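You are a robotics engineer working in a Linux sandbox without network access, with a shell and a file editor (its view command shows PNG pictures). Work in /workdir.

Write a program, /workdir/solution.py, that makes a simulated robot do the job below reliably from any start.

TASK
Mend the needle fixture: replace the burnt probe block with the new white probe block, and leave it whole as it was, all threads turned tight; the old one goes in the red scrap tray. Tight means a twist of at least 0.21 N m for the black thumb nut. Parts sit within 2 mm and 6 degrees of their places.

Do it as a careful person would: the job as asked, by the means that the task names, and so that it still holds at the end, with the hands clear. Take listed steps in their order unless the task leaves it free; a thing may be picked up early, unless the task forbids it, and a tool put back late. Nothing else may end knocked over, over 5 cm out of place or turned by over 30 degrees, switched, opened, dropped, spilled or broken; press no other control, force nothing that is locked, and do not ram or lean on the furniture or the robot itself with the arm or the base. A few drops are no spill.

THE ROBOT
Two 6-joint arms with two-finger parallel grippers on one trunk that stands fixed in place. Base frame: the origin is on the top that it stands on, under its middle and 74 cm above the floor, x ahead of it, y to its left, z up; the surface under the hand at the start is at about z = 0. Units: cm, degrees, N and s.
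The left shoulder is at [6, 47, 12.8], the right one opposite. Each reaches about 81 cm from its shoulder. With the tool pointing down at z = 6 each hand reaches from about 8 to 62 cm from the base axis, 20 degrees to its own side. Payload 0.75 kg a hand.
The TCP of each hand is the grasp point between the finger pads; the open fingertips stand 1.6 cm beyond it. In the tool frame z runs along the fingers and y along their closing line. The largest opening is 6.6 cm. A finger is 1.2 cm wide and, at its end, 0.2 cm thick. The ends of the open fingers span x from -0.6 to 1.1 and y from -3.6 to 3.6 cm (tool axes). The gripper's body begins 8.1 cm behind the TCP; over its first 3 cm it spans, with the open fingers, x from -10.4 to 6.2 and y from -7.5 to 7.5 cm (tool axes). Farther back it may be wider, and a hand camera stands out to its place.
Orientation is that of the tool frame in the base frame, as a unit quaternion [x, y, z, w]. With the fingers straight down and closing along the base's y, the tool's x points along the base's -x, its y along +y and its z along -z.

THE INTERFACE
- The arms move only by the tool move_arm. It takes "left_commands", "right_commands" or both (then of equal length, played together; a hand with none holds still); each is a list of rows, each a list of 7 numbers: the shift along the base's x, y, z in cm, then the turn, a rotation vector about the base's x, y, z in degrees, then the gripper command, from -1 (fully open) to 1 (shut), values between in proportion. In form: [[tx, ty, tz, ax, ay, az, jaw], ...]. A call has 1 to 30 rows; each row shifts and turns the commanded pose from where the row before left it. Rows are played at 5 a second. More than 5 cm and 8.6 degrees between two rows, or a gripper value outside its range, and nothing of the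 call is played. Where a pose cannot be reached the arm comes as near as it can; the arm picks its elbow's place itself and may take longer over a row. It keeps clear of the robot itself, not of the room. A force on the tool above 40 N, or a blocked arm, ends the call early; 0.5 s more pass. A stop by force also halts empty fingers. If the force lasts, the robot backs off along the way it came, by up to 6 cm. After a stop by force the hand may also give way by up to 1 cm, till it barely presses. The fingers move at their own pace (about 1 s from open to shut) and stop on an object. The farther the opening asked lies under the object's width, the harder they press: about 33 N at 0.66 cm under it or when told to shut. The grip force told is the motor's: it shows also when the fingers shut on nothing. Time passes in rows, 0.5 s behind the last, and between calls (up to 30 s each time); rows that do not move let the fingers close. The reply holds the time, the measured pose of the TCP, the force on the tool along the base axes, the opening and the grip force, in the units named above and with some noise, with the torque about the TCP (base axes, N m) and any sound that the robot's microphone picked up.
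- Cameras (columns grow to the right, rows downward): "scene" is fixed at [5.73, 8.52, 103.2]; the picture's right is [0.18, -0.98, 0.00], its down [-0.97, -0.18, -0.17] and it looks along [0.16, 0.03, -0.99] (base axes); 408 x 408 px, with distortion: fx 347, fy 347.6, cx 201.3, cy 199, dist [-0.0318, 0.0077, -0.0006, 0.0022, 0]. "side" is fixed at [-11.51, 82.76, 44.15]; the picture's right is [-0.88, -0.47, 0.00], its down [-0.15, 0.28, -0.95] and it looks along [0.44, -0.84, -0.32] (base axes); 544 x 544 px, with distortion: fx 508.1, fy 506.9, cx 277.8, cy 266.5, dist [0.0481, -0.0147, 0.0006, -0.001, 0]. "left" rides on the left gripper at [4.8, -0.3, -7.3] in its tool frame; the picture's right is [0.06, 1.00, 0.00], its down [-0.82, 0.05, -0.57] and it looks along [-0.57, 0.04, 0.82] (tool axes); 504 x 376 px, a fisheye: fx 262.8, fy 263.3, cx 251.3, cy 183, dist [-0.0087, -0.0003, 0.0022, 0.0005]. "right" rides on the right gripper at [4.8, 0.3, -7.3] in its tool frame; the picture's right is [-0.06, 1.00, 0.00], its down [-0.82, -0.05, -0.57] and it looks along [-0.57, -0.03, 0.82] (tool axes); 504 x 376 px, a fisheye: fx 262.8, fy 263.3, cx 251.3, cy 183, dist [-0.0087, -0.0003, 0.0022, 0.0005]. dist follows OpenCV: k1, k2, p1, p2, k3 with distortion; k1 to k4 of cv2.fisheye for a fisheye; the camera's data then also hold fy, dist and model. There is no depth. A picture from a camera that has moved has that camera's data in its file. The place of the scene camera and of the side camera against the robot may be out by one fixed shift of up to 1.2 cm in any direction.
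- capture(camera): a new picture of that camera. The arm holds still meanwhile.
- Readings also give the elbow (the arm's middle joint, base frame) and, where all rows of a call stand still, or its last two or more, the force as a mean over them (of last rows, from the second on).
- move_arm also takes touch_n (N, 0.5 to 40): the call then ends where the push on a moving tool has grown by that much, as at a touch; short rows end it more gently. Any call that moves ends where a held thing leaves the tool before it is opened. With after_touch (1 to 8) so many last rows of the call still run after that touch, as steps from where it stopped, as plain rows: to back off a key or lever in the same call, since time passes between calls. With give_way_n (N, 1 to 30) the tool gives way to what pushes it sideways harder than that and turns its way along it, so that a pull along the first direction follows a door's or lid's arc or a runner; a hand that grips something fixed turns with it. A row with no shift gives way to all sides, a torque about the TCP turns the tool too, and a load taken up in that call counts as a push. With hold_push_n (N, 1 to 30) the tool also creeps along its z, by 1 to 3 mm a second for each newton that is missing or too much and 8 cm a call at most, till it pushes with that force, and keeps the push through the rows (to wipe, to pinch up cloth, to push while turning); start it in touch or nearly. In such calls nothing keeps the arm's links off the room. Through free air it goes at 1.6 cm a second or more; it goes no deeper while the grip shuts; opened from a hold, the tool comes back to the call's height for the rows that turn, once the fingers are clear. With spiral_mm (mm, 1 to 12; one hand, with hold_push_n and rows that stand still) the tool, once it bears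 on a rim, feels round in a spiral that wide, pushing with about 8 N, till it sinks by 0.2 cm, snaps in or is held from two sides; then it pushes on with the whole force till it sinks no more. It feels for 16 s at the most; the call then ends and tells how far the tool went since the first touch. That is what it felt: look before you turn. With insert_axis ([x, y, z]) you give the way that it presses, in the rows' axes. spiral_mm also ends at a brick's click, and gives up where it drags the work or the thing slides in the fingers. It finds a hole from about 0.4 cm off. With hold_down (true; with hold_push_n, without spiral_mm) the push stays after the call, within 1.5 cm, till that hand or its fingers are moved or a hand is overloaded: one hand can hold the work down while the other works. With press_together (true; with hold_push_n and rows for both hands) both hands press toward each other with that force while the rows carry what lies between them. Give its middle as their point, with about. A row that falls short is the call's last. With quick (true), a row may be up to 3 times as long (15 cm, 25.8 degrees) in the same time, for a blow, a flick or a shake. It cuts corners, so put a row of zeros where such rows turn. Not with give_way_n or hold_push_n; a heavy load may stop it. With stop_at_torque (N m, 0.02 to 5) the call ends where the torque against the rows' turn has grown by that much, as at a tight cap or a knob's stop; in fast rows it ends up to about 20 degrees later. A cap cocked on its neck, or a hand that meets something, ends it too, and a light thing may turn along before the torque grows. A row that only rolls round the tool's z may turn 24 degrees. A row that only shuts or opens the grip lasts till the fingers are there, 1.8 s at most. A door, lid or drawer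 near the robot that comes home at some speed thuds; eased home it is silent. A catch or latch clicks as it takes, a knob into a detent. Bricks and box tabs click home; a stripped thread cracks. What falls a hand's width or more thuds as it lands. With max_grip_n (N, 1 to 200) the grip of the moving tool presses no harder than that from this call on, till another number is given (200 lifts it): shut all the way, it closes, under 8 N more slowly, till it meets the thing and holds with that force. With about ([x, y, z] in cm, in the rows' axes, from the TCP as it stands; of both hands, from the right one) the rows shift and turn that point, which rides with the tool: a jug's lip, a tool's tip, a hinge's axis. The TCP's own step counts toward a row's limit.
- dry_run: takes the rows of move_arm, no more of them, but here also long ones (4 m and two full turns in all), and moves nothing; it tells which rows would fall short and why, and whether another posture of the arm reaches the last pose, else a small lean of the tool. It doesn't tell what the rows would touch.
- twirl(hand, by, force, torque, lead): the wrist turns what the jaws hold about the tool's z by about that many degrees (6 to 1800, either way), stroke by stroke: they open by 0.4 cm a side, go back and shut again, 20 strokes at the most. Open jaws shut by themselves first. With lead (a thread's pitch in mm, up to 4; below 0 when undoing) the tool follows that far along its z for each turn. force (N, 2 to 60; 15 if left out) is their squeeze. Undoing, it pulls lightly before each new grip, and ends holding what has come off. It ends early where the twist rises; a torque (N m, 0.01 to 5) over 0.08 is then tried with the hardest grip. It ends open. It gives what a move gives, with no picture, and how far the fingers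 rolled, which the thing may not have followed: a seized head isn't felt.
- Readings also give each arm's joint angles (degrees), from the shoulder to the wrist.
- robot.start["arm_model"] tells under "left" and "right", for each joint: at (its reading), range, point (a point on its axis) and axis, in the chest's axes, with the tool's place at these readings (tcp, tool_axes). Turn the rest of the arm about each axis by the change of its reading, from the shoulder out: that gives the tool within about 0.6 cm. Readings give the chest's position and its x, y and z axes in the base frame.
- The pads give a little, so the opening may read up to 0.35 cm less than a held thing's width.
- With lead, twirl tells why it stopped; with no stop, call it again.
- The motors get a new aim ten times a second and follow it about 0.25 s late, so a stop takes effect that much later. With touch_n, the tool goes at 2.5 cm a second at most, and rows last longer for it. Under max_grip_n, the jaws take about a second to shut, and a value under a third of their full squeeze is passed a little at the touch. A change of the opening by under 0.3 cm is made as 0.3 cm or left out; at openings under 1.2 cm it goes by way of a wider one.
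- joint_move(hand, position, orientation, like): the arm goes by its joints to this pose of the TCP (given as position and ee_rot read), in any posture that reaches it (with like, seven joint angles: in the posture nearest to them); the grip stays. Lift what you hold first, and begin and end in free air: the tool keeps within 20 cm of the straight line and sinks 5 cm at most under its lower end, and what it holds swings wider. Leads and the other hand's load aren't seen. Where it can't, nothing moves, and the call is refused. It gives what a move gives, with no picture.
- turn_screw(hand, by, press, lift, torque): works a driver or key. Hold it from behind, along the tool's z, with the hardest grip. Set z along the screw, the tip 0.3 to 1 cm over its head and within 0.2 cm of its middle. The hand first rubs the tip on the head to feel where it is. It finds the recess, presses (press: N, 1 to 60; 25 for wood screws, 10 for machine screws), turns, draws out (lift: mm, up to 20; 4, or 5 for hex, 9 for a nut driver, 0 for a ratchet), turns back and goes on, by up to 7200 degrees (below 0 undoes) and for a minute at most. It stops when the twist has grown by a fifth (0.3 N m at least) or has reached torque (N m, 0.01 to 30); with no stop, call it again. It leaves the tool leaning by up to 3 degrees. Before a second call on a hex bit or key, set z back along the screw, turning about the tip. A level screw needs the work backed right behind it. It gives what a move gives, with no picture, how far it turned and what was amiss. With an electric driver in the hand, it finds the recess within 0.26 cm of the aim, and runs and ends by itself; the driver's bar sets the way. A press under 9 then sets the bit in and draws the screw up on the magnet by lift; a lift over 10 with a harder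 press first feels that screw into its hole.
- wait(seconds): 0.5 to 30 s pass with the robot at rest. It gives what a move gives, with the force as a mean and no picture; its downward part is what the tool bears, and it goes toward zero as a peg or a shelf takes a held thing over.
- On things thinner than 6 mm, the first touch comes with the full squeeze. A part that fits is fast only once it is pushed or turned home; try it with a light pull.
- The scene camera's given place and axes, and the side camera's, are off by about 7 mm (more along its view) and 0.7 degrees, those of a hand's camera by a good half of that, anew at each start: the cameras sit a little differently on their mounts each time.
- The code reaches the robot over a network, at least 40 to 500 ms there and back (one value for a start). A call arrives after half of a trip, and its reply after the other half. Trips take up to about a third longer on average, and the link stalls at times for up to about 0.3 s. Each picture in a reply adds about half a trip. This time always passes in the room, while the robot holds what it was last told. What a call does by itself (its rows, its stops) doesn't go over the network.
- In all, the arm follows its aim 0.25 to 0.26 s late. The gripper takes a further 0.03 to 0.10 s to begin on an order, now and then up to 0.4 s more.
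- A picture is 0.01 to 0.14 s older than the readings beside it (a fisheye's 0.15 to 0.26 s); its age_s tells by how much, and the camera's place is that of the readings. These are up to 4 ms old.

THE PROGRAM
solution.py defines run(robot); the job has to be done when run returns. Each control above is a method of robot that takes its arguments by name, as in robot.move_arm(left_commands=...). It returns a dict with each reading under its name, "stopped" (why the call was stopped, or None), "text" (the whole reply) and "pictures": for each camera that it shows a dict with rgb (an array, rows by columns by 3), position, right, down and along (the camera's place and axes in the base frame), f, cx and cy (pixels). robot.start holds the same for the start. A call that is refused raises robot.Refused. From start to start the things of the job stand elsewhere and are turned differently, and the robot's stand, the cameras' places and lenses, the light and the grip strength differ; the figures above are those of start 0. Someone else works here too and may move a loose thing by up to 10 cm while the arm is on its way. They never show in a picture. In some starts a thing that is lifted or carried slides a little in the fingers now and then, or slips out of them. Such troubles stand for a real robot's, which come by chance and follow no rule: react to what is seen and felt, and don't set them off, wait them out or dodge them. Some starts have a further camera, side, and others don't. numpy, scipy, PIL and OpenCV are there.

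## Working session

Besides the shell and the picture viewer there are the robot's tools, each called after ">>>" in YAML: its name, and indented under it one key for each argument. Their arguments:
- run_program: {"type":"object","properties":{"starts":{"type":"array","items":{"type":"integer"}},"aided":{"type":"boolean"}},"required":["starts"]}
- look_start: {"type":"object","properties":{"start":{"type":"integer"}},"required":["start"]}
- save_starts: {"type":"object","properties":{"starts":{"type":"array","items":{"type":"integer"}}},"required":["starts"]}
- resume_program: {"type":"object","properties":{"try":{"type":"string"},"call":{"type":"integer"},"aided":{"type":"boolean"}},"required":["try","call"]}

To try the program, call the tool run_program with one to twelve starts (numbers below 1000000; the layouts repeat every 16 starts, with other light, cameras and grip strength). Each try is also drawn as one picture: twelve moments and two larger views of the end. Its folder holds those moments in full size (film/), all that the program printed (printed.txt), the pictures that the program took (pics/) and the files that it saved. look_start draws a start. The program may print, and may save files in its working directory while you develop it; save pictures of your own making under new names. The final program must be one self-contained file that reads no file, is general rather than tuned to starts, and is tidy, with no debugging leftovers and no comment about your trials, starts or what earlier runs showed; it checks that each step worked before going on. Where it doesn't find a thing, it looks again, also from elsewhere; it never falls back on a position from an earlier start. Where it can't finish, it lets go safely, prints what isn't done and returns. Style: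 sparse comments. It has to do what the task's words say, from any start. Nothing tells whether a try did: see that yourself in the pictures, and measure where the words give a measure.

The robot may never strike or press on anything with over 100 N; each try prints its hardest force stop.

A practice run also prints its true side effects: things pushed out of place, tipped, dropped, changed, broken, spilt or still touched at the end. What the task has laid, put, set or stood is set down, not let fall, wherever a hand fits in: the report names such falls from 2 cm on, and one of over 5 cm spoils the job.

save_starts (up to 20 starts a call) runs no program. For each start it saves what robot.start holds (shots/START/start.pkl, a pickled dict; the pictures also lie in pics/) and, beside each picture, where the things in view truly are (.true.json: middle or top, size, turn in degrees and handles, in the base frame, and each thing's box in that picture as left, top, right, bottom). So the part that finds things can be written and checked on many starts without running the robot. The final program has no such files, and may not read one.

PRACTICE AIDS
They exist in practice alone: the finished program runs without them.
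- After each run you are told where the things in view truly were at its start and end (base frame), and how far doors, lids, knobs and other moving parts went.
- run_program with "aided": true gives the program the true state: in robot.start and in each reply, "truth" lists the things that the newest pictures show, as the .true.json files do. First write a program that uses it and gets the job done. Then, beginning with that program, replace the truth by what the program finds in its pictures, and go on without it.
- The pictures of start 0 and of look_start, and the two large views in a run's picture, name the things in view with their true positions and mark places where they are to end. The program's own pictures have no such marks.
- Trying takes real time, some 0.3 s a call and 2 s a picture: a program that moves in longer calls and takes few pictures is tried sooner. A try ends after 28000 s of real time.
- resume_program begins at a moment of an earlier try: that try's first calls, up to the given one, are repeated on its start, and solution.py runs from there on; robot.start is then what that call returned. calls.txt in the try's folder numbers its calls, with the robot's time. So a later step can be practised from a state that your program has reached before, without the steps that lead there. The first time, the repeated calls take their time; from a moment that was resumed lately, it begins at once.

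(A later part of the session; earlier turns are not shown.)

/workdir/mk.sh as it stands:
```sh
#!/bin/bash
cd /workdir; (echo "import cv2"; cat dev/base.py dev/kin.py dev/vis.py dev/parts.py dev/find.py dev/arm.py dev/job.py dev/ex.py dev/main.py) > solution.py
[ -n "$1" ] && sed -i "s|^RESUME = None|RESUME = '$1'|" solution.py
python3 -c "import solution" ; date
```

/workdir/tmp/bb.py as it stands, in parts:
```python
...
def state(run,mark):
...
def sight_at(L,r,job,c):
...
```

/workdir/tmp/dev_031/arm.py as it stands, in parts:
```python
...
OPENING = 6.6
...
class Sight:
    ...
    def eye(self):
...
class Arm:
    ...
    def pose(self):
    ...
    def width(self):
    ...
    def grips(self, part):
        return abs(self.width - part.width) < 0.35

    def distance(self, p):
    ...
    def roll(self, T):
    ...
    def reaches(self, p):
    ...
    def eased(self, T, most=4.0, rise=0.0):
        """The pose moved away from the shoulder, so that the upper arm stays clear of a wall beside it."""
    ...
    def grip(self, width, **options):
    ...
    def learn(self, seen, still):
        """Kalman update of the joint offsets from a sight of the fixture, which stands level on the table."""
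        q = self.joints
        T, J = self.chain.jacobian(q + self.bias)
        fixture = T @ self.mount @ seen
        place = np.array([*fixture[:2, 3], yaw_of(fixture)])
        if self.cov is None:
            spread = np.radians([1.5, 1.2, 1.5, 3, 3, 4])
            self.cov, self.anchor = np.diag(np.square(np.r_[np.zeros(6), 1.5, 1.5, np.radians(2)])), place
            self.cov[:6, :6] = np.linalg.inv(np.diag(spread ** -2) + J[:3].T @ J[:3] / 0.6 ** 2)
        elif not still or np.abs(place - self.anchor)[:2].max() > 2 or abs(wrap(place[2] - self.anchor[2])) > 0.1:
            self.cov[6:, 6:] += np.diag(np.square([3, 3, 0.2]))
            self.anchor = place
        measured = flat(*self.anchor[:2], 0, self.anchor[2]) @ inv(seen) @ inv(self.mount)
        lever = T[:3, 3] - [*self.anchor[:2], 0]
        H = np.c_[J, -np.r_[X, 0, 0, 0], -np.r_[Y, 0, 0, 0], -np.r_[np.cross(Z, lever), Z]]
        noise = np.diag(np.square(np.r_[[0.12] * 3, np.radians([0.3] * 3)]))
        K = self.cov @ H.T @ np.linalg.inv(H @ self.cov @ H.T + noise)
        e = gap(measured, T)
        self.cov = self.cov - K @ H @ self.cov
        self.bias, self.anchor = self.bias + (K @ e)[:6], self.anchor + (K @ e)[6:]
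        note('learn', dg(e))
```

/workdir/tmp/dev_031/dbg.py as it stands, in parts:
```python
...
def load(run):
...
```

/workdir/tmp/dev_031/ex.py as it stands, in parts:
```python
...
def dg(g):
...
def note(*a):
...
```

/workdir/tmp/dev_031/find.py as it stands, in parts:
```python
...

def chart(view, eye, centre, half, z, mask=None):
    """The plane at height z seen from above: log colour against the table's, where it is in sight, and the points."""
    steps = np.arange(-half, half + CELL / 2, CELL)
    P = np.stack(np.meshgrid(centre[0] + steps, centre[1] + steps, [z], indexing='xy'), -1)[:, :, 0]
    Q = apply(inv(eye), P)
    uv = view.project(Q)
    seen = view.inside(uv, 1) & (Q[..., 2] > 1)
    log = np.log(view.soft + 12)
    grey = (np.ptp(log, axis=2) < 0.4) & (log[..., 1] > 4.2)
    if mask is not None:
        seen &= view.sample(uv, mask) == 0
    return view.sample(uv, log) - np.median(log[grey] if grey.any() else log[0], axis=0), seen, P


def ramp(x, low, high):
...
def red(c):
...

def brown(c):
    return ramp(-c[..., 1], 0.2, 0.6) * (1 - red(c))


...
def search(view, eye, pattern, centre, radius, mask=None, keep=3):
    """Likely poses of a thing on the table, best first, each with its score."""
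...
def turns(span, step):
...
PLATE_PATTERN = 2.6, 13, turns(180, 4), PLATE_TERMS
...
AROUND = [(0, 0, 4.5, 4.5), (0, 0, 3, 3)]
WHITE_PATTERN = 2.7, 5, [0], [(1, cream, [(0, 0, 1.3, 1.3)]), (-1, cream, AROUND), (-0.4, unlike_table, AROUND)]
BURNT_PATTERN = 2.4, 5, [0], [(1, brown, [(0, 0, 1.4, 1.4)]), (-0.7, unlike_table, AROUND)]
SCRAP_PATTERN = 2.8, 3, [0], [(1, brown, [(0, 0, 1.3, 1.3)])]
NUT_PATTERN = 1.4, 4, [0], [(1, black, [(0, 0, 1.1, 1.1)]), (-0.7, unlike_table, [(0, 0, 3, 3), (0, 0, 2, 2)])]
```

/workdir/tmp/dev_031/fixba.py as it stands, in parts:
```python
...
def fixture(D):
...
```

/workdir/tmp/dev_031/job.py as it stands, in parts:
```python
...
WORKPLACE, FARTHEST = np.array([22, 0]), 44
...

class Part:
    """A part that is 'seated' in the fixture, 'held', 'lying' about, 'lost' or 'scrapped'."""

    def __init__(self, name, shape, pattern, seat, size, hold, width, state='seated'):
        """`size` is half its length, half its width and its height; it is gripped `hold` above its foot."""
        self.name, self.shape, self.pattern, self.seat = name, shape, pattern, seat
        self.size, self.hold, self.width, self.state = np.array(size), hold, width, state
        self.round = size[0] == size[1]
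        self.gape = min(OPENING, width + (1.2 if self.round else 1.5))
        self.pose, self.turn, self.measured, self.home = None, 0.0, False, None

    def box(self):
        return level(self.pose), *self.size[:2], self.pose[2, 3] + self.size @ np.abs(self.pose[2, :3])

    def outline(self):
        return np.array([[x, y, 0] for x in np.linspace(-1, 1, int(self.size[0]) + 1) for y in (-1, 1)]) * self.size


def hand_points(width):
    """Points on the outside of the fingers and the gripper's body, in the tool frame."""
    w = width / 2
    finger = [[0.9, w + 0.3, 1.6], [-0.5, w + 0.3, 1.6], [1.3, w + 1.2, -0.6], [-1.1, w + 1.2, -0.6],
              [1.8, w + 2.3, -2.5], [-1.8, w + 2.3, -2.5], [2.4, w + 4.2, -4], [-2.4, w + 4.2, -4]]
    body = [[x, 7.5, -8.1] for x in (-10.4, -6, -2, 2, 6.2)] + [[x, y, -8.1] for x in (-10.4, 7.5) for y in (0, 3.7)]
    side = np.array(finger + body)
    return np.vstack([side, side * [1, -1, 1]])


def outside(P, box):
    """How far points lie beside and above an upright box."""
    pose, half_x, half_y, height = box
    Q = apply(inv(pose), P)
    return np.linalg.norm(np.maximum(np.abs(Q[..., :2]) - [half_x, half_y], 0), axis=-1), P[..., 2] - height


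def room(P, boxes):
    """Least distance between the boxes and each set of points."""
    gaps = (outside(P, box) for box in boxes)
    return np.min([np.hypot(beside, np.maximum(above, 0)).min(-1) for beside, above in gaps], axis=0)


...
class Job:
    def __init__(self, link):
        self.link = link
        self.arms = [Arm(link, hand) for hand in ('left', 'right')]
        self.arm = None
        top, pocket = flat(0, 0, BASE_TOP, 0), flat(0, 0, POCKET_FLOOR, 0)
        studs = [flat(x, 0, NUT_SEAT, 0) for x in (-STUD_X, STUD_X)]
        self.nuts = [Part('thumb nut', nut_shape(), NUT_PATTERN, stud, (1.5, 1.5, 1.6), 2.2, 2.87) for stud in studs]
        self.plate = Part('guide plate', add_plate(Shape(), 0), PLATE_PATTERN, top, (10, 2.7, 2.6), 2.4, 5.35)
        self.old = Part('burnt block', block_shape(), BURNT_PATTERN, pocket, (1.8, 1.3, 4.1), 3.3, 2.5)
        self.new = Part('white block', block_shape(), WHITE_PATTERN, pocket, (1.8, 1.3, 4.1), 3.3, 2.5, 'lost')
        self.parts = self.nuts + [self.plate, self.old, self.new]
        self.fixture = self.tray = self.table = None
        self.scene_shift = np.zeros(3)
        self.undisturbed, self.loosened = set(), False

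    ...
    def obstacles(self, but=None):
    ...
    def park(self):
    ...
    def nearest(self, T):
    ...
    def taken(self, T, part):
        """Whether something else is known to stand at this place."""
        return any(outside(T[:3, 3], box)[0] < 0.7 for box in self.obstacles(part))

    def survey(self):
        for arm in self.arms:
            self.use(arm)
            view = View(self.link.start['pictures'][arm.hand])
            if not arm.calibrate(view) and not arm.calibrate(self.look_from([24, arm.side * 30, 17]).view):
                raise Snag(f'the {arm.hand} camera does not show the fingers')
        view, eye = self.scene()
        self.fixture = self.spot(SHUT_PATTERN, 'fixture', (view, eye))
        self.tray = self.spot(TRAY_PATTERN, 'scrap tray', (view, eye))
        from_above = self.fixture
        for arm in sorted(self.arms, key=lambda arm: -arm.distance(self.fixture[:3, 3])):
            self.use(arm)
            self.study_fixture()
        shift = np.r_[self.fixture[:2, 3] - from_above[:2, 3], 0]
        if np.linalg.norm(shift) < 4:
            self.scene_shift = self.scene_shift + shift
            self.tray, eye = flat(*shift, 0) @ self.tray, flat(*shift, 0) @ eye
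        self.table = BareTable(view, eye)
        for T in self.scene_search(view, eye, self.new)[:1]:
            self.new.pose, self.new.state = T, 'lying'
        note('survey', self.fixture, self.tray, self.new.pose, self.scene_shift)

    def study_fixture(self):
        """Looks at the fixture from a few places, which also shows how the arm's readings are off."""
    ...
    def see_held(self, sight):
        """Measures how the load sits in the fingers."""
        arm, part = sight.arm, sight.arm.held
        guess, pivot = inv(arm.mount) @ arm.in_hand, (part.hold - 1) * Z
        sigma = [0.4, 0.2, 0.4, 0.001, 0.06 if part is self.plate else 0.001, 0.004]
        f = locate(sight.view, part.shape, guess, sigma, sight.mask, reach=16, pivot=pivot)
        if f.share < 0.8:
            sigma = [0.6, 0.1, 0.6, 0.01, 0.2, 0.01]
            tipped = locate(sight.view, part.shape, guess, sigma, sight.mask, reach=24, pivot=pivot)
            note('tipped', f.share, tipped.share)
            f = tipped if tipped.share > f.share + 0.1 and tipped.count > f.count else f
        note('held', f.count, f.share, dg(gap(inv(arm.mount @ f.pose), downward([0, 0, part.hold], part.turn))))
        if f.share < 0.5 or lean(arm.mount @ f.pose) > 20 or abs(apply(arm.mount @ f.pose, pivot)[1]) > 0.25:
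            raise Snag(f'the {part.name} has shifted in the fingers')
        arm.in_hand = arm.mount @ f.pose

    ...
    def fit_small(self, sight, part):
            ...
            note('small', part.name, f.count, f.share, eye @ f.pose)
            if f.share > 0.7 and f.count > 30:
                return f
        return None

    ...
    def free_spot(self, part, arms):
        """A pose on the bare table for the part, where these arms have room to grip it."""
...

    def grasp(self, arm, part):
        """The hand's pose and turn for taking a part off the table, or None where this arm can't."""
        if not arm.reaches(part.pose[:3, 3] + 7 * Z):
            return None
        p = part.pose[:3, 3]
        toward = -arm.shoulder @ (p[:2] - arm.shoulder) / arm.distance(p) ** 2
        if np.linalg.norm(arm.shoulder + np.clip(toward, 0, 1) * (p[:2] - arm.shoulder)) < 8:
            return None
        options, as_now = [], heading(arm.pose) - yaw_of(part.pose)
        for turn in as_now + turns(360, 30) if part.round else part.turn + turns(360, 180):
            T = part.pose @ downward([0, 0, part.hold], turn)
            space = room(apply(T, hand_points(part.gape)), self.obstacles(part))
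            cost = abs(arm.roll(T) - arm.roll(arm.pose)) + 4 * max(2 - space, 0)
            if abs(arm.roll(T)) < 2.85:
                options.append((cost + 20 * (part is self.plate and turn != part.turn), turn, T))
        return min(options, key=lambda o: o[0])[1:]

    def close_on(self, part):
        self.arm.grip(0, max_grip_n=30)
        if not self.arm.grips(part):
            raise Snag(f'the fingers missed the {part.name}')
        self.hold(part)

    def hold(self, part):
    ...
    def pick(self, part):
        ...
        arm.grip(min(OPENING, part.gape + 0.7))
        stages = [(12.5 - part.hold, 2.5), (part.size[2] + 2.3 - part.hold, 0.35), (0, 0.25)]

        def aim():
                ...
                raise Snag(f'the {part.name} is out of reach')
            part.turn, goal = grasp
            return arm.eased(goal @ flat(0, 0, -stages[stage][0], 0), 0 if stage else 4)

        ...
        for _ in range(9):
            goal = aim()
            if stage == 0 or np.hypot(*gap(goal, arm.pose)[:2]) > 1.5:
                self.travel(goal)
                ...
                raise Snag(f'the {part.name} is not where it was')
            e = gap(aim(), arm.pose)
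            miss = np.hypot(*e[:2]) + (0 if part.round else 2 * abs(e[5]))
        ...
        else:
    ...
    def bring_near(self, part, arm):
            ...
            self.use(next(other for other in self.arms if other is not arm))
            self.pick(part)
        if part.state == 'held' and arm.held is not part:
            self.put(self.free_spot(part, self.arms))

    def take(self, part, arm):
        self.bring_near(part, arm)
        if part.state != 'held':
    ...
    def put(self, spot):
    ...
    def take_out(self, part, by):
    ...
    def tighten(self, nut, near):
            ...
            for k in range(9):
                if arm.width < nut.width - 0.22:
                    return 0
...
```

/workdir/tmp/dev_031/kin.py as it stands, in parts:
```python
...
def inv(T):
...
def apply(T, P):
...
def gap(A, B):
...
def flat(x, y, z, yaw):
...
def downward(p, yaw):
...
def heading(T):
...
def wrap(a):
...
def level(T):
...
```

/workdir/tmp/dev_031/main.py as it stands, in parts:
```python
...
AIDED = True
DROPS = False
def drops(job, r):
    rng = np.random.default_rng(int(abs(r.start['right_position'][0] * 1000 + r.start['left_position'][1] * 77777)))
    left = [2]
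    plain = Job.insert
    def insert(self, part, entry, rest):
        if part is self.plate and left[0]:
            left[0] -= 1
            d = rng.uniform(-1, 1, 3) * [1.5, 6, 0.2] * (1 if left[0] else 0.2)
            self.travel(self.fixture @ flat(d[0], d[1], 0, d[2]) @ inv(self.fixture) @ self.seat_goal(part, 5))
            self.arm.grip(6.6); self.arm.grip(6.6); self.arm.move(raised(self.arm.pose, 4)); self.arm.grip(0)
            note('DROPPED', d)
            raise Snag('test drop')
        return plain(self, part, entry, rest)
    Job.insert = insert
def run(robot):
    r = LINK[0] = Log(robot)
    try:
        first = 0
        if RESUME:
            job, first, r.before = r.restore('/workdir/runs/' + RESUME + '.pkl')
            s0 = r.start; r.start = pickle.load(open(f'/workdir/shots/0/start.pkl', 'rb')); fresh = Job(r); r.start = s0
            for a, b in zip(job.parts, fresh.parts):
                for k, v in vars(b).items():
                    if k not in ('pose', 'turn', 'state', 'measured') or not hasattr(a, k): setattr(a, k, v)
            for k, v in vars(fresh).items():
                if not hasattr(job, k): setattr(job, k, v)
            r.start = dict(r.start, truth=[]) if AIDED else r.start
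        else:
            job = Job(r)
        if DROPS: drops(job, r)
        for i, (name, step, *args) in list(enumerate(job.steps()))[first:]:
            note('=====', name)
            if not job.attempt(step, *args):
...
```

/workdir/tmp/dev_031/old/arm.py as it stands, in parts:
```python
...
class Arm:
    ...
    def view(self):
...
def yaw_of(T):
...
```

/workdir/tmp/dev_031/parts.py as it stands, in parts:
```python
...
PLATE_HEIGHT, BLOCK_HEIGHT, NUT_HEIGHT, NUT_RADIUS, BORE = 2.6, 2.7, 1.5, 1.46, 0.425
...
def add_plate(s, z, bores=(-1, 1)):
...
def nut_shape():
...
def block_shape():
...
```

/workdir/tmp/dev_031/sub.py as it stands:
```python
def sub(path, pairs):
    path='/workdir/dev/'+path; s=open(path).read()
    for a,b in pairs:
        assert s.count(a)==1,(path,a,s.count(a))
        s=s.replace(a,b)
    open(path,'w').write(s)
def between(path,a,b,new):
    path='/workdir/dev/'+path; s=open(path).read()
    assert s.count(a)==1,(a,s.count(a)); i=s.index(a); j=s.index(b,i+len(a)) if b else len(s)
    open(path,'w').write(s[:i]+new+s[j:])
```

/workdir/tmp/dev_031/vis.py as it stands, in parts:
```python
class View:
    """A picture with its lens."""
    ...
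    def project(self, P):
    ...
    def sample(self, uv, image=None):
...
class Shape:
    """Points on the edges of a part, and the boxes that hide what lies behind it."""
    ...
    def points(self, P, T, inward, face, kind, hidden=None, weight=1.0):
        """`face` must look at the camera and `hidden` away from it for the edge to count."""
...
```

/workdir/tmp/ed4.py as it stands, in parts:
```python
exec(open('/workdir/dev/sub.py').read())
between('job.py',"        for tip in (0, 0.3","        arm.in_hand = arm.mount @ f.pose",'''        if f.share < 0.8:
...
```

```bash
cd /workdir && python3 tmp/col.py white runs/03[01]_* 2>&1 | awk '{print $NF, $0}' | sort -n | cut -c1-110 | awk 'NR<=12 || NR%16==0'; python3 tmp/col.py thumb runs/031_* 2>&1 | awk '{print $NF, $0}' | sort -n | cut -c1-110 | awk 'NR<=12 || NR%16==0'
```

```text
0.36 031_start129 235 113 0.99 113 0.99 [0.26 0.21 0.11] 0.36
0.36 031_start135 31 115 0.99 115 0.99 [0.18 0.14 0.06] 0.36
0.41 031_start125 18 94 0.85 96 0.87 [-0.07 -0.1  -0.17] 0.41
0.42 031_start130 215 111 0.98 112 0.98 [0.27 0.22 0.13] 0.42
0.42 031_start130 31 113 0.99 113 0.99 [0.25 0.2  0.1 ] 0.42
0.43 030_start119 37 116 1.00 116 1.0 [0.19 0.14 0.04] 0.43
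0.45 030_start117 31 110 0.96 110 0.96 [ 0.13  0.08 -0.01] 0.45
0.45 030_start122 252 99 0.92 99 0.92 [0.23 0.18 0.08] 0.45
0.45 031_start132 217 110 0.98 110 0.98 [0.28 0.23 0.13] 0.45
0.45 031_start132 220 108 0.97 108 0.97 [0.2  0.14 0.05] 0.45
0.46 030_start122 35 100 0.93 99 0.92 [0.21 0.16 0.05] 0.46
0.46 030_start123 217 109 0.93 109 0.93 [0.18 0.12 0.01] 0.46
0.47 031_start130 219 106 0.95 106 0.95 [0.3  0.25 0.16] 0.47
0.5 030_start113 216 114 1.00 114 1.0 [0.27 0.22 0.11] 0.5
0.51 031_start125 254 111 0.96 112 0.97 [-0.01 -0.07 -0.19] 0.51
0.53 030_start122 250 99 0.92 99 0.92 [0.24 0.18 0.07] 0.53
0.54 030_start123 16 114 0.99 113 0.99 [0.26 0.2  0.09] 0.54
0.55 030_start123 219 104 0.92 97 0.87 [ 0.03 -0.03 -0.14] 0.55
0.56 030_start120 196 110 1.00 110 1.0 [0.23 0.18 0.06] 0.56
0.57 031_start131 18 116 1.00 116 1.0 [0.2  0.14 0.03] 0.57
0.59 030_start121 16 129 0.98 132 0.99 [0.23 0.17 0.07] 0.59
0.64 030_start113 16 114 0.99 114 0.99 [0.22 0.16 0.04] 0.64
0.69 031_start134 182 64 0.94 63 0.93 [-0.55 -0.56 -0.59] 0.69
0.89 031_start126 98 64 0.94 63 0.93 [-0.73 -0.74 -0.77] 0.89
0.89 031_start134 109 66 0.97 64 0.94 [-0.75 -0.76 -0.78] 0.89
0.92 031_start128 75 67 0.99 66 0.97 [-0.77 -0.8  -0.86] 0.92
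0.95 031_start130 95 67 0.99 67 0.99 [-0.82 -0.83 -0.86] 0.95
0.95 031_start135 97 67 0.99 67 0.99 [-0.85 -0.88 -0.91] 0.95
0.96 031_start132 96 64 0.94 65 0.96 [-0.81 -0.84 -0.85] 0.96
0.97 031_start129 176 61 0.90 61 0.9 [-0.85 -0.89 -0.9 ] 0.97
0.97 031_start130 160 60 0.88 60 0.88 [-0.8  -0.82 -0.86] 0.97
0.97 031_start133 173 62 0.91 62 0.91 [-0.83 -0.85 -0.87] 0.97
0.99 031_start127 80 64 0.94 64 0.94 [-1.06 -1.09 -1.15] 0.99
0.99 031_start133 104 65 0.96 64 0.94 [-1.03 -1.03 -1.06] 0.99
1.0 031_start124 254 64 0.94 65 0.96 [-1.67 -1.6  -1.57] 1.0
1.0 031_start126 289 65 0.96 65 0.96 [-1.15 -1.15 -1.14] 1.0
1.0 031_start128 282 50 0.74 50 0.74 [-1.83 -1.83 -1.97] 1.0
1.0 031_start130 281 64 0.94 64 0.94 [-1.78 -1.7  -1.73] 1.0
1.0 031_start133 403 68 1.00 68 1.0 [-1.38 -1.34 -1.36] 1.0
1.0 031_start135 353 66 0.97 66 0.97 [-1.48 -1.51 -1.56] 1.0
```

```bash
cd /workdir && grep -h "SNAG" runs/02[4-9]*/notes.txt runs/03*/notes.txt | sed 's/^\[[0-9 ]*\] //' | sort | uniq -c | sort -rn; cat > tmp/mv.py <<'EOF'
import pickle,sys,glob,numpy as np,os
for d in sys.argv[1:]:
    if not os.path.exists(d+'/log.pkl'): continue
    L=pickle.load(open(d+'/log.pkl','rb'))
    last={}; hand={}
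    for i,(n,k,o) in enumerate(L):
        if 'left_position' in o: pos=[np.array(o['left_position']),np.array(o['right_position'])]; w=[o['left_gripper_force'],o['right_gripper_force']]
        for key in list(hand):
            c=last[key][0]
            if any(np.linalg.norm(p-c)<6 and f>3 for p,f in zip(pos,w)): hand[key]=True
        ts=[t for t in o.get('truth',[]) or [] if 'centre' in t]
        for t in ts:
            key=t['name']
            if sum(u['name']==key for u in ts)>1 or 'nut' in key: continue
            c=np.array(t['centre'])
            if key in last and not hand[key] and np.linalg.norm(c-last[key][0])>1.0 and abs(c[2]-last[key][0][2])<0.3 and c[2]<4:
                print(os.path.basename(d),key,last[key][1],i,last[key][0],c,last[key][2],t['yaw'])
            last[key]=(c,i,t['yaw']); hand[key]=False
EOF
python3 tmp/mv.py runs/02[4-9]* runs/03*
```

```text
     12 SNAG the hand did not come to rest over the tray
      9 SNAG the guide plate is not to be seen
      7 SNAG test drop
      6 SNAG the thumb nut is not where it was
      6 SNAG the guide plate is out of reach
      6 SNAG the burnt block is not where it was
      3 SNAG the white block has shifted in the fingers
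      2 SNAG the white block is not where it was
      2 SNAG stopped in row 3 (left hand): the force on the tool passed its limit at 44 N (the readings are from after the stop); the commanded pose is now the measured one
      2 SNAG stopped in row 3 (left hand): the force on the tool passed its limit at 42 N (the readings are from after the stop); the commanded pose is now the measured one
      1 SNAG the nut is not to be seen on its stud
      1 SNAG the guide plate is not where it was
      1 SNAG the fixture is not in sight
      1 SNAG the fingers missed the nut
      1 SNAG the burnt block is out of reach
      1 SNAG the burnt block did not reach the floor of the tray
      1 SNAG stopped in row 5 (left hand): the force on the tool passed its limit at 41 N (the readings are from after the stop); the commanded pose is now the measured one
      1 SNAG stopped in row 4 (left hand): the force on the tool passed its limit at 51 N (the readings are from after the stop); the commanded pose is now the measured one
      1 SNAG stopped in row 3 (right hand): the held thing left the tool; the commanded pose is now the measured one
      1 SNAG stopped in row 3 (left hand): the held thing left the tool; the commanded pose is now the measured one
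      1 SNAG stopped in row 3 (left hand): the force on the tool passed its limit at 47 N (the readings are from after the stop); the commanded pose is now the measured one
      1 SNAG stopped in row 3 (left hand): the force on the tool passed its limit at 46 N (the readings are from after the stop); the commanded pose is now the measured one
      1 SNAG stopped in row 3 (left hand): the force on the tool passed its limit at 45 N (the readings are from after the stop); the commanded pose is now the measured one
      1 SNAG stopped in row 3 (left hand): the force on the tool passed its limit at 41 N (the readings are from after the stop); the commanded pose is now the measured one
      1 SNAG stopped in row 3 (left hand): the force on the tool passed its limit at 40 N (the readings are from after the stop); the commanded pose is now the measured one
      1 SNAG something is in the way of the white block
024_start81 white probe block 16 17 [ 13.5 -23.6   2.1] [  5.9 -22.1   2.1] -180.0 179.0
024_start85 white probe block 32 33 [ 31.8 -22.    4.1] [19.1 -2.2  3.9] 59.0 74.0
024_start85 white probe block 230 231 [18.9 -1.8  2.1] [25.6  1.5  2.1] 74.0 75.0
024_start88 red scrap tray 232 233 [15.8  8.2  1.4] [14.8  7.7  1.4] 94.0 100.0
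024_start90 white probe block 28 29 [ 11.8 -27.9   4.1] [15.8 -5.6  3.8] -170.0 -170.0
024_start94 burnt probe block 215 216 [16.  -0.1  2.1] [10.2  1.2  2.1] -100.0 -100.0
025_start82 green guide plate 252 253 [12.4 20.1  1.3] [15.7 28.   1.3] -135.0 -135.0
025_start88 green guide plate 218 219 [ 3.6 19.9  1.3] [ 0.  24.1  1.3] -103.0 -108.0
025_start90 white probe block 244 245 [15.9 -5.4  2.1] [24.6 -2.3  2.1] -170.0 -170.0
025_start91 white probe block 16 17 [23.5 -8.8  2.1] [16.5 -2.7  2.1] -4.0 5.0
026_start88 green guide plate 3 4 [ 3.6 19.9  1.3] [ 0.  24.1  1.3] -103.0 -108.0
030_start114 green guide plate 250 251 [ 4.4 19.2  1.3] [11.8 16.3  1.3] -90.0 -75.0
030_start115 burnt probe block 220 221 [15.9  2.1  2.1] [7.9 4.6 2.1] -97.0 -97.0
030_start119 white probe block 16 17 [ 26.5 -13.2   2.1] [ 16.5 -13.8   2.1] 135.0 137.0
030_start123 white probe block 32 33 [17.2 -8.   2. ] [17.2 -9.   2.3] -5.0 -4.0
031_start125 white probe block 28 29 [ 17.1 -24.1   4. ] [17.1 -8.4  3.7] -89.0 -89.0
031_start130 white probe block 24 25 [ 24.  -23.6   3.7] [19.5  7.   3.6] 140.0 140.0
031_start131 burnt probe block 209 210 [15.9  1.8  2.1] [20.9  0.3  2.1] -97.0 -98.0
```

```bash
cd /workdir && cat > tmp/ag.py <<'EOF'
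exec(open('/workdir/tmp/bb.py').read().split("if __name__")[0])
import os
for d in sys.argv[1:]:
    run=os.path.basename(d)
    L,r,job=state(run,1)
    t=[t for t in L[0][2]['truth'] if t['name']=='needle fixture' and 'centre' in t][0]
    A,B=job.arms
    K=A.cov[6:,6:]@np.linalg.inv(A.cov[6:,6:]+B.cov[6:,6:]); e=B.anchor-A.anchor; e[2]=wrap(e[2])
    f=A.anchor+K@e
    tr=np.array(t['centre'][:2])
    out=f"{run} L{A.anchor[:2]-tr} R{B.anchor[:2]-tr} fused{f[:2]-tr} dyaw{np.degrees(e[2]):.1f} sd{np.sqrt(np.diag(A.cov)[6:8])}"
    if os.path.exists(d+'/mark_10.pkl'):
        L,r,job=state(run,10); A,B=job.arms
        out+=f" end L{A.anchor[:2]-tr} R{B.anchor[:2]-tr}"
    print(out)
EOF
python3 tmp/ag.py runs/03[01]*
```

```text
030_start112 L[-0.31 -0.2 ] R[-0.39 -0.41] fused[-0.49 -0.36] dyaw-1.6 sd[0.43 0.41] end L[-0.48 -0.06] R[-0.39 -0.41]
030_start113 L[-0.49 -0.14] R[-0.46  0.28] fused[-0.3   0.15] dyaw0.9 sd[0.46 0.41] end L[-0.66 -0.02] R[-0.79  0.35]
030_start114 L[ 0.18 -0.13] R[-0.43  0.02] fused[-0.13 -0.16] dyaw-0.7 sd[0.46 0.39] end L[ 0.07 -0.1 ] R[-0.86  0.02]
030_start115 L[-1.37 -0.11] R[0.58 0.33] fused[-0.31  0.59] dyaw-0.1 sd[0.48 0.38] end L[-0.95  0.01] R[0.3  0.36]
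030_start116 L[-0.26  0.38] R[-0.16  0.23] fused[-0.31  0.32] dyaw-0.7 sd[0.47 0.38] end L[-0.46  0.3 ] R[-0.26  0.26]
030_start117 L[-0.75 -0.07] R[-0.35 -0.31] fused[-0.73 -0.11] dyaw-1.9 sd[0.47 0.36] end L[-1.15  0.25] R[-0.81  0.05]
030_start118 L[0.22 0.44] R[-1.22  0.1 ] fused[-0.32 -0.01] dyaw1.7 sd[0.45 0.39] end L[0.12 0.22] R[-1.22  0.1 ]
030_start119 L[-0.84  0.28] R[-0.45 -0.18] fused[-0.68  0.09] dyaw2.1 sd[0.47 0.35] end L[-0.81  0.25] R[-1.07 -0.59]
030_start120 L[-0.2   0.23] R[ 0.2  -0.43] fused[-0.35 -0.11] dyaw-2.6 sd[0.43 0.42] end L[-0.53  0.24] R[ 0.2  -0.43]
030_start121 L[-0.54 -0.35] R[ 0.12 -0.12] fused[-0.3  -0.03] dyaw-1.3 sd[0.45 0.4 ] end L[-0.77 -0.18] R[ 0.12 -0.12]
030_start122 L[-0.04 -0.06] R[ 0.67 -0.86] fused[-0.18 -0.21] dyaw-5.6 sd[0.44 0.4 ] end L[-0.73 -0.01] R[ 0.67 -0.86]
030_start123 L[-0.5   0.21] R[-1.11  0.54] fused[-0.75  0.35] dyaw-1.1 sd[0.42 0.44] end L[-0.91  0.37] R[-1.11  0.54]
031_start124 L[-0.4  -0.02] R[-0.57  0.28] fused[-0.14  0.11] dyaw5.0 sd[0.45 0.42] end L[-0.33  0.  ] R[-0.57  0.28]
031_start125 L[-0.99  0.09] R[-1.19  0.31] fused[-0.99  0.22] dyaw0.5 sd[0.48 0.39] end L[-1.42  0.53] R[-1.19  0.31]
031_start126 L[-0.47 -0.06] R[ 0.62 -0.04] fused[-0.25  0.29] dyaw-4.1 sd[0.44 0.41] end L[-1.    0.76] R[ 0.62 -0.04]
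031_start127 L[-1.26 -0.29] R[-0.69  0.06] fused[-0.89 -0.05] dyaw-0.2 sd[0.47 0.3 ] end L[-1.37 -0.2 ] R[-0.94  0.13]
031_start128 L[-0.37 -0.18] R[-0.27 -0.36] fused[-0.5  -0.28] dyaw-1.9 sd[0.43 0.41] end L[-0.64 -0.1 ] R[-0.27 -0.36]
031_start129 L[-0.51 -0.14] R[-0.5   0.24] fused[-0.34  0.11] dyaw1.2 sd[0.46 0.41] end L[-0.65 -0.01] R[-0.83  0.33]
031_start130 L[ 0.18 -0.15] R[-0.41 -0.07] fused[-0.13 -0.21] dyaw-0.6 sd[0.47 0.39] end L[ 0.18 -0.12] R[-0.89  0.03]
031_start131 L[-1.36 -0.04] R[0.61 0.29] fused[-0.35  0.6 ] dyaw-0.6 sd[0.48 0.38]
031_start132 L[-0.22  0.34] R[-0.14  0.2 ] fused[-0.27  0.28] dyaw-0.8 sd[0.47 0.38] end L[0.14 0.31] R[-0.31  0.38]
031_start133 L[-0.75 -0.01] R[-0.28 -0.25] fused[-0.73 -0.06] dyaw-1.8 sd[0.47 0.36] end L[-1.09  0.22] R[-0.85 -0.11]
031_start134 L[0.21 0.44] R[-1.24  0.16] fused[-0.32  0.03] dyaw1.8 sd[0.45 0.39] end L[-0.26  0.39] R[-1.24  0.16]
031_start135 L[-0.89  0.41] R[-0.33 -0.15] fused[-0.72  0.18] dyaw1.5 sd[0.47 0.35] end L[-0.92  0.38] R[-0.44 -0.31]
```

```bash
cd /workdir/dev && cat > /tmp/ed1.py <<'EOF'
exec(open('/workdir/dev/sub.py').read())
sub('arm.py',[('''        K = self.cov @ H.T @ np.linalg.inv(H @ self.cov @ H.T + noise)
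        e = gap(measured, T)
        self.cov = self.cov - K @ H @ self.cov
        self.bias, self.anchor = self.bias + (K @ e)[:6], self.anchor + (K @ e)[6:]
        note('learn', dg(e))
''','''        self.update(H, gap(measured, T), noise)
        note('learn', dg(gap(measured, T)))

    def agree(self, anchor, cov):
        """Takes in where the other arm has the fixture."""
        miss = anchor - self.anchor
        self.update(np.eye(9)[6:], np.r_[miss[:2], wrap(miss[2])], cov)

    def update(self, H, miss, noise):
        K = self.cov @ H.T @ np.linalg.inv(H @ self.cov @ H.T + noise)
        self.cov = self.cov - K @ H @ self.cov
        self.bias, self.anchor = self.bias + (K @ miss)[:6], self.anchor + (K @ miss)[6:]
''')])
sub('find.py',[('''def chart(view, eye, centre, half, z, mask=None):
    """The plane at height z seen from above: log colour against the table's, where it is in sight, and the points."""
''','''def colours(view, uv):
    """Log colour against the table's."""
    log = np.log(view.soft + 12)
    grey = (np.ptp(log, axis=2) < 0.4) & (log[..., 1] > 4.2)
    return view.sample(uv, log) - np.median(log[grey] if grey.any() else log[0], axis=0)


def chart(view, eye, centre, half, z, mask=None):
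    """The plane at height z seen from above: its colours, where it is in sight, and its points."""
'''),('''    log = np.log(view.soft + 12)
    grey = (np.ptp(log, axis=2) < 0.4) & (log[..., 1] > 4.2)
    if mask is not None:
        seen &= view.sample(uv, mask) == 0
    return view.sample(uv, log) - np.median(log[grey] if grey.any() else log[0], axis=0), seen, P
''','''    if mask is not None:
        seen &= view.sample(uv, mask) == 0
    return colours(view, uv), seen, P
'''),('''def brown(c):
    return ramp(-c[..., 1], 0.2, 0.6) * (1 - red(c))
''','''def dark(c):
    return ramp(-c[..., 1], 0.2, 0.6) * (1 - red(c))


def brown(c):
    return ramp(c[..., 0] - c[..., 2], 0.15, 0.45) * ramp(-c[..., 1], -0.2, 0.1) * (1 - red(c))
'''),('''BURNT_PATTERN = 2.4, 5, [0], [(1, brown, [(0, 0, 1.4, 1.4)]), (-0.7, unlike_table, AROUND)]
SCRAP_PATTERN = 2.8, 3, [0], [(1, brown, [(0, 0, 1.3, 1.3)])]
''','''BURNT_PATTERN = 2.4, 5, [0], [(0.7, dark, [(0, 0, 1.4, 1.4)]), (0.6, brown, [(0, 0, 2, 2)]),
                              (-0.5, unlike_table, AROUND)]
SCRAP_PATTERN = 2.8, 3, [0], [(1, dark, [(0, 0, 1.3, 1.3)])]
''')])
between('job.py','class Part:','def outside(','''class Part:
    """A part that is 'seated' in the fixture, 'held', 'lying' about, 'lost' or 'scrapped'."""

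    def __init__(self, name, shape, pattern, tint, seat, size, hold, across):
        """`size` is half its length, half its width and its height; it is gripped `hold` above its foot."""
        self.name, self.shape, self.pattern, self.tint, self.seat = name, shape, pattern, tint, seat
        self.size, self.hold, self.across = np.array(size), hold, across
        self.round = size[0] == size[1]
        self.state, self.pose, self.turn, self.measured, self.home = 'seated', None, 0.0, False, None

    def endwise(self, turn=None):
        return not self.round and abs(np.sin(self.turn if turn is None else turn)) > 0.5

    def span(self, turn=None):
        """The opening that the fingers read when they grip it with this turn."""
        return self.across + 2 * (self.size[0] - self.size[1]) * self.endwise(turn)

    def gape(self, turn=None):
        return min(OPENING, self.span(turn) + (1.2 if self.round else 1.5))

    def box(self):
        return level(self.pose), *self.size[:2], self.pose[2, 3] + self.size @ np.abs(self.pose[2, :3])

    def outline(self):
        return np.array([[x, y, 0] for x in np.linspace(-1, 1, int(self.size[0]) + 1) for y in (-1, 1)]) * self.size

    def has_its_colour(self, view, T):
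        a = turns(360, 15)
        ring = np.c_[np.cos(a), np.sin(a)]
        ring = ring if self.round else ring / np.abs(ring).max(1)[:, None]
        rim = np.c_[ring * (self.size[:2] - 0.25), np.full(len(a), NUT_HEIGHT if self.round else BLOCK_HEIGHT)]
        return self.tint(colours(view, view.project(apply(T, rim)))).mean() > 0.2


def hand_points(width):
    """Points on the outside of the fingers and the gripper's body, in the tool frame; the +y side comes first."""
    w = width / 2
    finger = [[x, w + y, z] for x1, y, z in ((0.7, 0.3, 1.6), (1, 0.75, 0.5), (1.2, 1.2, -0.6), (1.5, 1.75, -1.5),
                                             (1.8, 2.3, -2.5), (2.4, 4.2, -4)) for x in (-x1, x1)]
    body = [[x, 7.5, -8.1] for x in (-10.4, -6, -2, 2, 6.2)] + [[x, y, -8.1] for x in (-10.4, 7.5) for y in (0, 3.7)]
    side = np.array(finger + body)
    return np.vstack([side, side * [1, -1, 1]])


''')
s=open('job.py').read()
import re
s=re.sub(r'\.gape\b(?!\()','.gape()',s)
s=s.replace('nut.width','nut.span()')
open('job.py','w').write(s)
sub('arm.py',[('abs(self.width - part.width)','abs(self.width - part.span())')])
between('job.py',"        self.nuts = [Part(","        self.parts = self.nuts",'''        self.nuts = [Part('thumb nut', nut_shape(), NUT_PATTERN, black, stud, (1.5, 1.5, 1.6), 2.2, 2.87)
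                     for stud in studs]
        self.plate = Part('guide plate', add_plate(Shape(), 0), PLATE_PATTERN, green, top, (10, 2.7, 2.6), 2.4, 5.35)
        self.old = Part('burnt block', block_shape(), BURNT_PATTERN, brown, pocket, (1.8, 1.3, 4.1), 3.3, 2.5)
        self.new = Part('white block', block_shape(), WHITE_PATTERN, cream, pocket, (1.8, 1.3, 4.1), 3.3, 2.5)
        self.new.state = 'lost'
''')
sub('job.py',[('''            self.study_fixture()
        shift =''','''            self.study_fixture()
        beliefs = [(arm.anchor, arm.cov[6:, 6:]) for arm in self.arms]
        if np.hypot(*(beliefs[0][0] - beliefs[1][0])[:2]) < 4:
            for arm, belief in zip(self.arms, beliefs[::-1]):
                arm.agree(*belief)
            self.fixture = flat(*self.arm.anchor[:2], 0, self.arm.anchor[2])
        shift ='''),
('''box)[0] < 0.7 for box in self.obstacles(part))''','''box)[0] < 0.3 for box in self.obstacles(part))'''),
('''            if f.share > 0.7 and f.count > 30:
                return f
''','''            if f.share > 0.7 and f.count > 30 and part.has_its_colour(view, f.pose):
                return f
'''),
('''        sigma = [0.4, 0.2, 0.4, 0.001, 0.06 if part is self.plate else 0.001, 0.004]
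''','''        axes = [1, 0, 2, 4, 3, 5] if part.endwise() else range(6)
        sigma = np.take([0.4, 0.2, 0.4, 0.001, 0.06 if part is self.plate else 0.001, 0.004], axes)
'''),
('''            sigma = [0.6, 0.1, 0.6, 0.01, 0.2, 0.01]
''','''            sigma = np.take([0.6, 0.1, 0.6, 0.01, 0.2, 0.01], axes)
'''),
('''            self.pick(part)

    def sink(''','''            self.pick(part)
        if part is self.new and part.endwise():
            self.put(self.free_spot(part, [arm]))
            self.pick(part)

    def sink(''')])
between('job.py',"    def grasp(self","    def close_on(",'''    def grasp(self, arm, part):
        """The turn, opening and pose of the hand for taking a part off the table, or None where this arm can't."""
        if not arm.reaches(part.pose[:3, 3] + 7 * Z):
            return None
        p = part.pose[:3, 3]
        toward = -arm.shoulder @ (p[:2] - arm.shoulder) / arm.distance(p) ** 2
        if np.linalg.norm(arm.shoulder + np.clip(toward, 0, 1) * (p[:2] - arm.shoulder)) < 8:
            return None
        options, boxes, as_now = [], self.obstacles(part), heading(arm.pose) - yaw_of(part.pose)
        choices = part.turn + turns(360, 180 if part is self.plate else 90)
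        for turn in as_now + turns(360, 30) if part.round else choices:
            T, gape = part.pose @ downward([0, 0, part.hold], turn), part.gape(turn)
            sides = np.minimum(room(apply(T, hand_points(gape)).reshape(2, -1, 3), boxes), 1.2)
            play = (gape - part.span(turn)) / 2 - 0.35
            T = T @ flat(0, np.clip((sides[0] - sides[1]) / 2, -play, play), 0, 0)
            space = room(apply(T, hand_points(gape)), boxes)
            cost = abs(arm.roll(T) - arm.roll(arm.pose)) + 2 * max(2 - space, 0) + 20 * max(0.4 - space, 0)
            cost += 6 * part.endwise(turn) + 20 * (part is self.plate and turn != part.turn)
            if abs(arm.roll(T)) < 2.85:
                options.append((cost, turn, min(OPENING, gape + 0.7 * (space > 1)), T))
        return min(options, key=lambda o: o[0])[1:]

''')
sub('job.py',[('''        arm.grip(min(OPENING, part.gape() + 0.7))
        stages =''','''        stages ='''),
('''            part.turn, goal = grasp
''','''            part.turn, opening, goal = grasp
            if abs(arm.width - opening) > 0.35 and stage < 2:
                arm.grip(opening)
''')])
EOF
python3 /tmp/ed1.py && cd .. && ./mk.sh && grep -n "\.width\|gape" dev/job.py dev/main.py
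```

```text
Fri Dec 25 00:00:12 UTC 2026
dev/job.py:29:    def gape(self, turn=None):
dev/job.py:109:        points = hand_points(arm.width)
dev/job.py:437:        hand = apply(downward([0, 0, part.hold], part.turn), hand_points(part.gape() + 0.6))
dev/job.py:464:            T, gape = part.pose @ downward([0, 0, part.hold], turn), part.gape(turn)
dev/job.py:465:            sides = np.minimum(room(apply(T, hand_points(gape)).reshape(2, -1, 3), boxes), 1.2)
dev/job.py:466:            play = (gape - part.span(turn)) / 2 - 0.35
dev/job.py:468:            space = room(apply(T, hand_points(gape)), boxes)
dev/job.py:472:                options.append((cost, turn, min(OPENING, gape + 0.7 * (space > 1)), T))
dev/job.py:495:            if abs(arm.width - opening) > 0.35 and stage < 2:
dev/job.py:569:        arm.grip(part.gape())
dev/job.py:626:        note('turned', stopped, self.arm.force, self.arm.twist, self.arm.width, np.degrees(self.arm.joints[5]))
dev/job.py:634:        arm.move(downward(arm.pose[:3, 3] + 1.1 * Z, heading(arm.pose)), 0.6, width=nut.gape())
dev/job.py:640:            arm.grip(nut.gape())
dev/job.py:678:        arm.grip(part.gape())
dev/job.py:699:                    space = room(apply(T, hand_points(self.old.gape())), self.obstacles('tray'))
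dev/job.py:717:            if room(apply(T, hand_points(arm.width)), self.obstacles()) > 2 and abs(arm.roll(T)) < 2.8:
dev/job.py:802:        self.use(self.nearest(self.fixture)).grip(part.gape())
dev/job.py:841:                if arm.width < nut.span() - 0.22:
dev/job.py:856:            self.use(arm).grip(nut.gape())
dev/job.py:904:            arm.grip(max(arm.width + 1.2, 4))
```

```bash
cd /workdir/dev && cat > /tmp/ed2.py <<'EOF'
exec(open('/workdir/dev/sub.py').read())
s=open('job.py').read()
s=s.replace('def span(self, turn','def width(self, turn').replace('self.span(turn)','self.width(turn)').replace('part.span(','part.width(').replace('nut.span(','nut.width(')
open('job.py','w').write(s)
sub('arm.py',[('part.span()','part.width()')])
sub('job.py',[('''            if abs(arm.width - opening) > 0.35 and stage < 2:
                arm.grip(opening)
            return arm.eased(goal @ flat(0, 0, -stages[stage][0], 0), 0 if stage else 4)
''','''            return opening, arm.eased(goal @ flat(0, 0, -stages[stage][0], 0), 0 if stage else 4)
'''),('''            goal = aim()
            if stage == 0''','''            opening, goal = aim()
            if stage < 2 and abs(arm.width - opening) > 0.35:
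                arm.grip(opening)
            if stage == 0'''),('gap(aim(), arm.pose)','gap(aim()[1], arm.pose)')])
sub('main.py',[('DROPS = False\n','''DROPS = False
CROWD = False
def crowd(job, r):
    global turns
    rng = np.random.default_rng(int(abs(r.start['right_position'][0] * 1000 + r.start['left_position'][1] * 77777)))
    orig = turns
    def shove(self, part):
        global turns
        arm = self.nearest(self.fixture)
        self.take(part, arm); self.put(self.free_spot(part, [arm]))
        turns = lambda a, b: orig(360, 180) if (a, b) == (360, 90) else orig(a, b)
        part.turn = np.pi / 2
        try: self.pick(part)
        finally: turns = orig
        g = rng.choice([0.4, 0.7, 1.0, 1.4]); x = rng.uniform(-7, 7)
        spots = [self.fixture @ flat(x, k * (6.5 + g), 0, a) for k in (-1, 1) for a in (0, np.pi)]
        spot = min(spots, key=lambda T: np.linalg.norm(T[:2, 3]) + abs(arm.roll(T @ inv(arm.in_hand))))
        note('CROWD', part.name, g, spot)
        self.put(spot)
        self.park()
    todo = {'old', 'new'}
    a, b = Job.scrap_old, Job.fit_new
    def scrap_old(self):
        if 'old' in todo:
            todo.remove('old'); self.take_out(self.old, 2.7); shove(self, self.old)
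        a(self)
    def fit_new(self):
        if 'new' in todo:
            todo.remove('new'); shove(self, self.new)
        b(self)
    Job.scrap_old, Job.fit_new = scrap_old, fit_new
'''),("        if DROPS: drops(job, r)\n","        if DROPS: drops(job, r)\n        if CROWD: crowd(job, r)\n")])
EOF
python3 /tmp/ed2.py && cd .. && ./mk.sh && python3 - <<'EOF'
exec(open('/workdir/tmp/bb.py').read().split("if __name__")[0])
L,r,job=state('031_start131',5)
for c in (207,211,215,220,226,230,234,238):
    s,o=sight_at(L,r,job,c)
    print(c,s.arm.hand,[(T[:2,3],round(float(sc),2)) for T,sc in search(s.view,s.eye,BURNT_PATTERN,np.array([18,2]),14,s.mask,6)])
for c,(n,k,o) in enumerate(L):
    if n=='capture' and k['camera']=='scene' and c>200:
        v=View(o['pictures']['scene']); print(c,[(T[:2,3],round(float(sc),2)) for T,sc in search(v,flat(*job.scene_shift,0)@v.given,BURNT_PATTERN,WORKPLACE,42,None,8)])
EOF
```

```text
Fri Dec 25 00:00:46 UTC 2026
207 left [(array([15.25,  2.  ]), 0.95), (array([15. , -9.5]), 0.53), (array([4.75, 2.5 ]), 0.35), (array([10.25, -9.5 ]), 0.3), (array([29.5,  2. ]), 0.28)]
211 right [(array([21.25,  0.5 ]), 0.97), (array([31.75,  2.5 ]), 0.59), (array([ 6.25, -2.5 ]), 0.55), (array([15.25,  7.25]), 0.44), (array([28.5 , -4.25]), 0.37), (array([15.5 , 13.75]), 0.33)]
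215 right [(array([21.5 ,  0.75]), 0.98), (array([31.25,  2.25]), 0.56), (array([ 6.5 , -2.25]), 0.55), (array([15.25,  7.25]), 0.41), (array([28.5 , -4.25]), 0.36), (array([15.75, 13.75]), 0.31)]
220 right [(array([22.25,  0.5 ]), 0.95), (array([ 6.5 , -3.25]), 0.6), (array([30.75,  2.25]), 0.44), (array([29.  , -4.25]), 0.4), (array([18.25, 12.75]), 0.35)]
226 left [(array([29. ,  0.5]), 0.63), (array([5.25, 2.  ]), 0.56), (array([29.  ,  7.75]), 0.48), (array([17.  , 10.75]), 0.38), (array([21.75,  4.25]), 0.28)]
230 left [(array([19.75,  1.  ]), 1.0), (array([29.25,  1.  ]), 0.49), (array([4.5 , 3.25]), 0.45), (array([14.5 , -9.75]), 0.34), (array([13.75, 13.25]), 0.27)]
234 right [(array([22.25,  0.5 ]), 0.95), (array([ 6.5, -4.5]), 0.59), (array([30.75,  2.25]), 0.46), (array([28.75, -4.25]), 0.4), (array([17.5,  8. ]), 0.37)]
238 right [(array([22.25,  0.5 ]), 0.95), (array([ 6.5, -2. ]), 0.56), (array([29.  , -4.25]), 0.4), (array([30.75,  2.25]), 0.4), (array([17.75, 10.75]), 0.33)]
```

```bash
cd /workdir && ./mk.sh && sed -i 's/^CROWD = False/CROWD = True/' solution.py
```

```text
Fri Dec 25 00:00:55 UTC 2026
```

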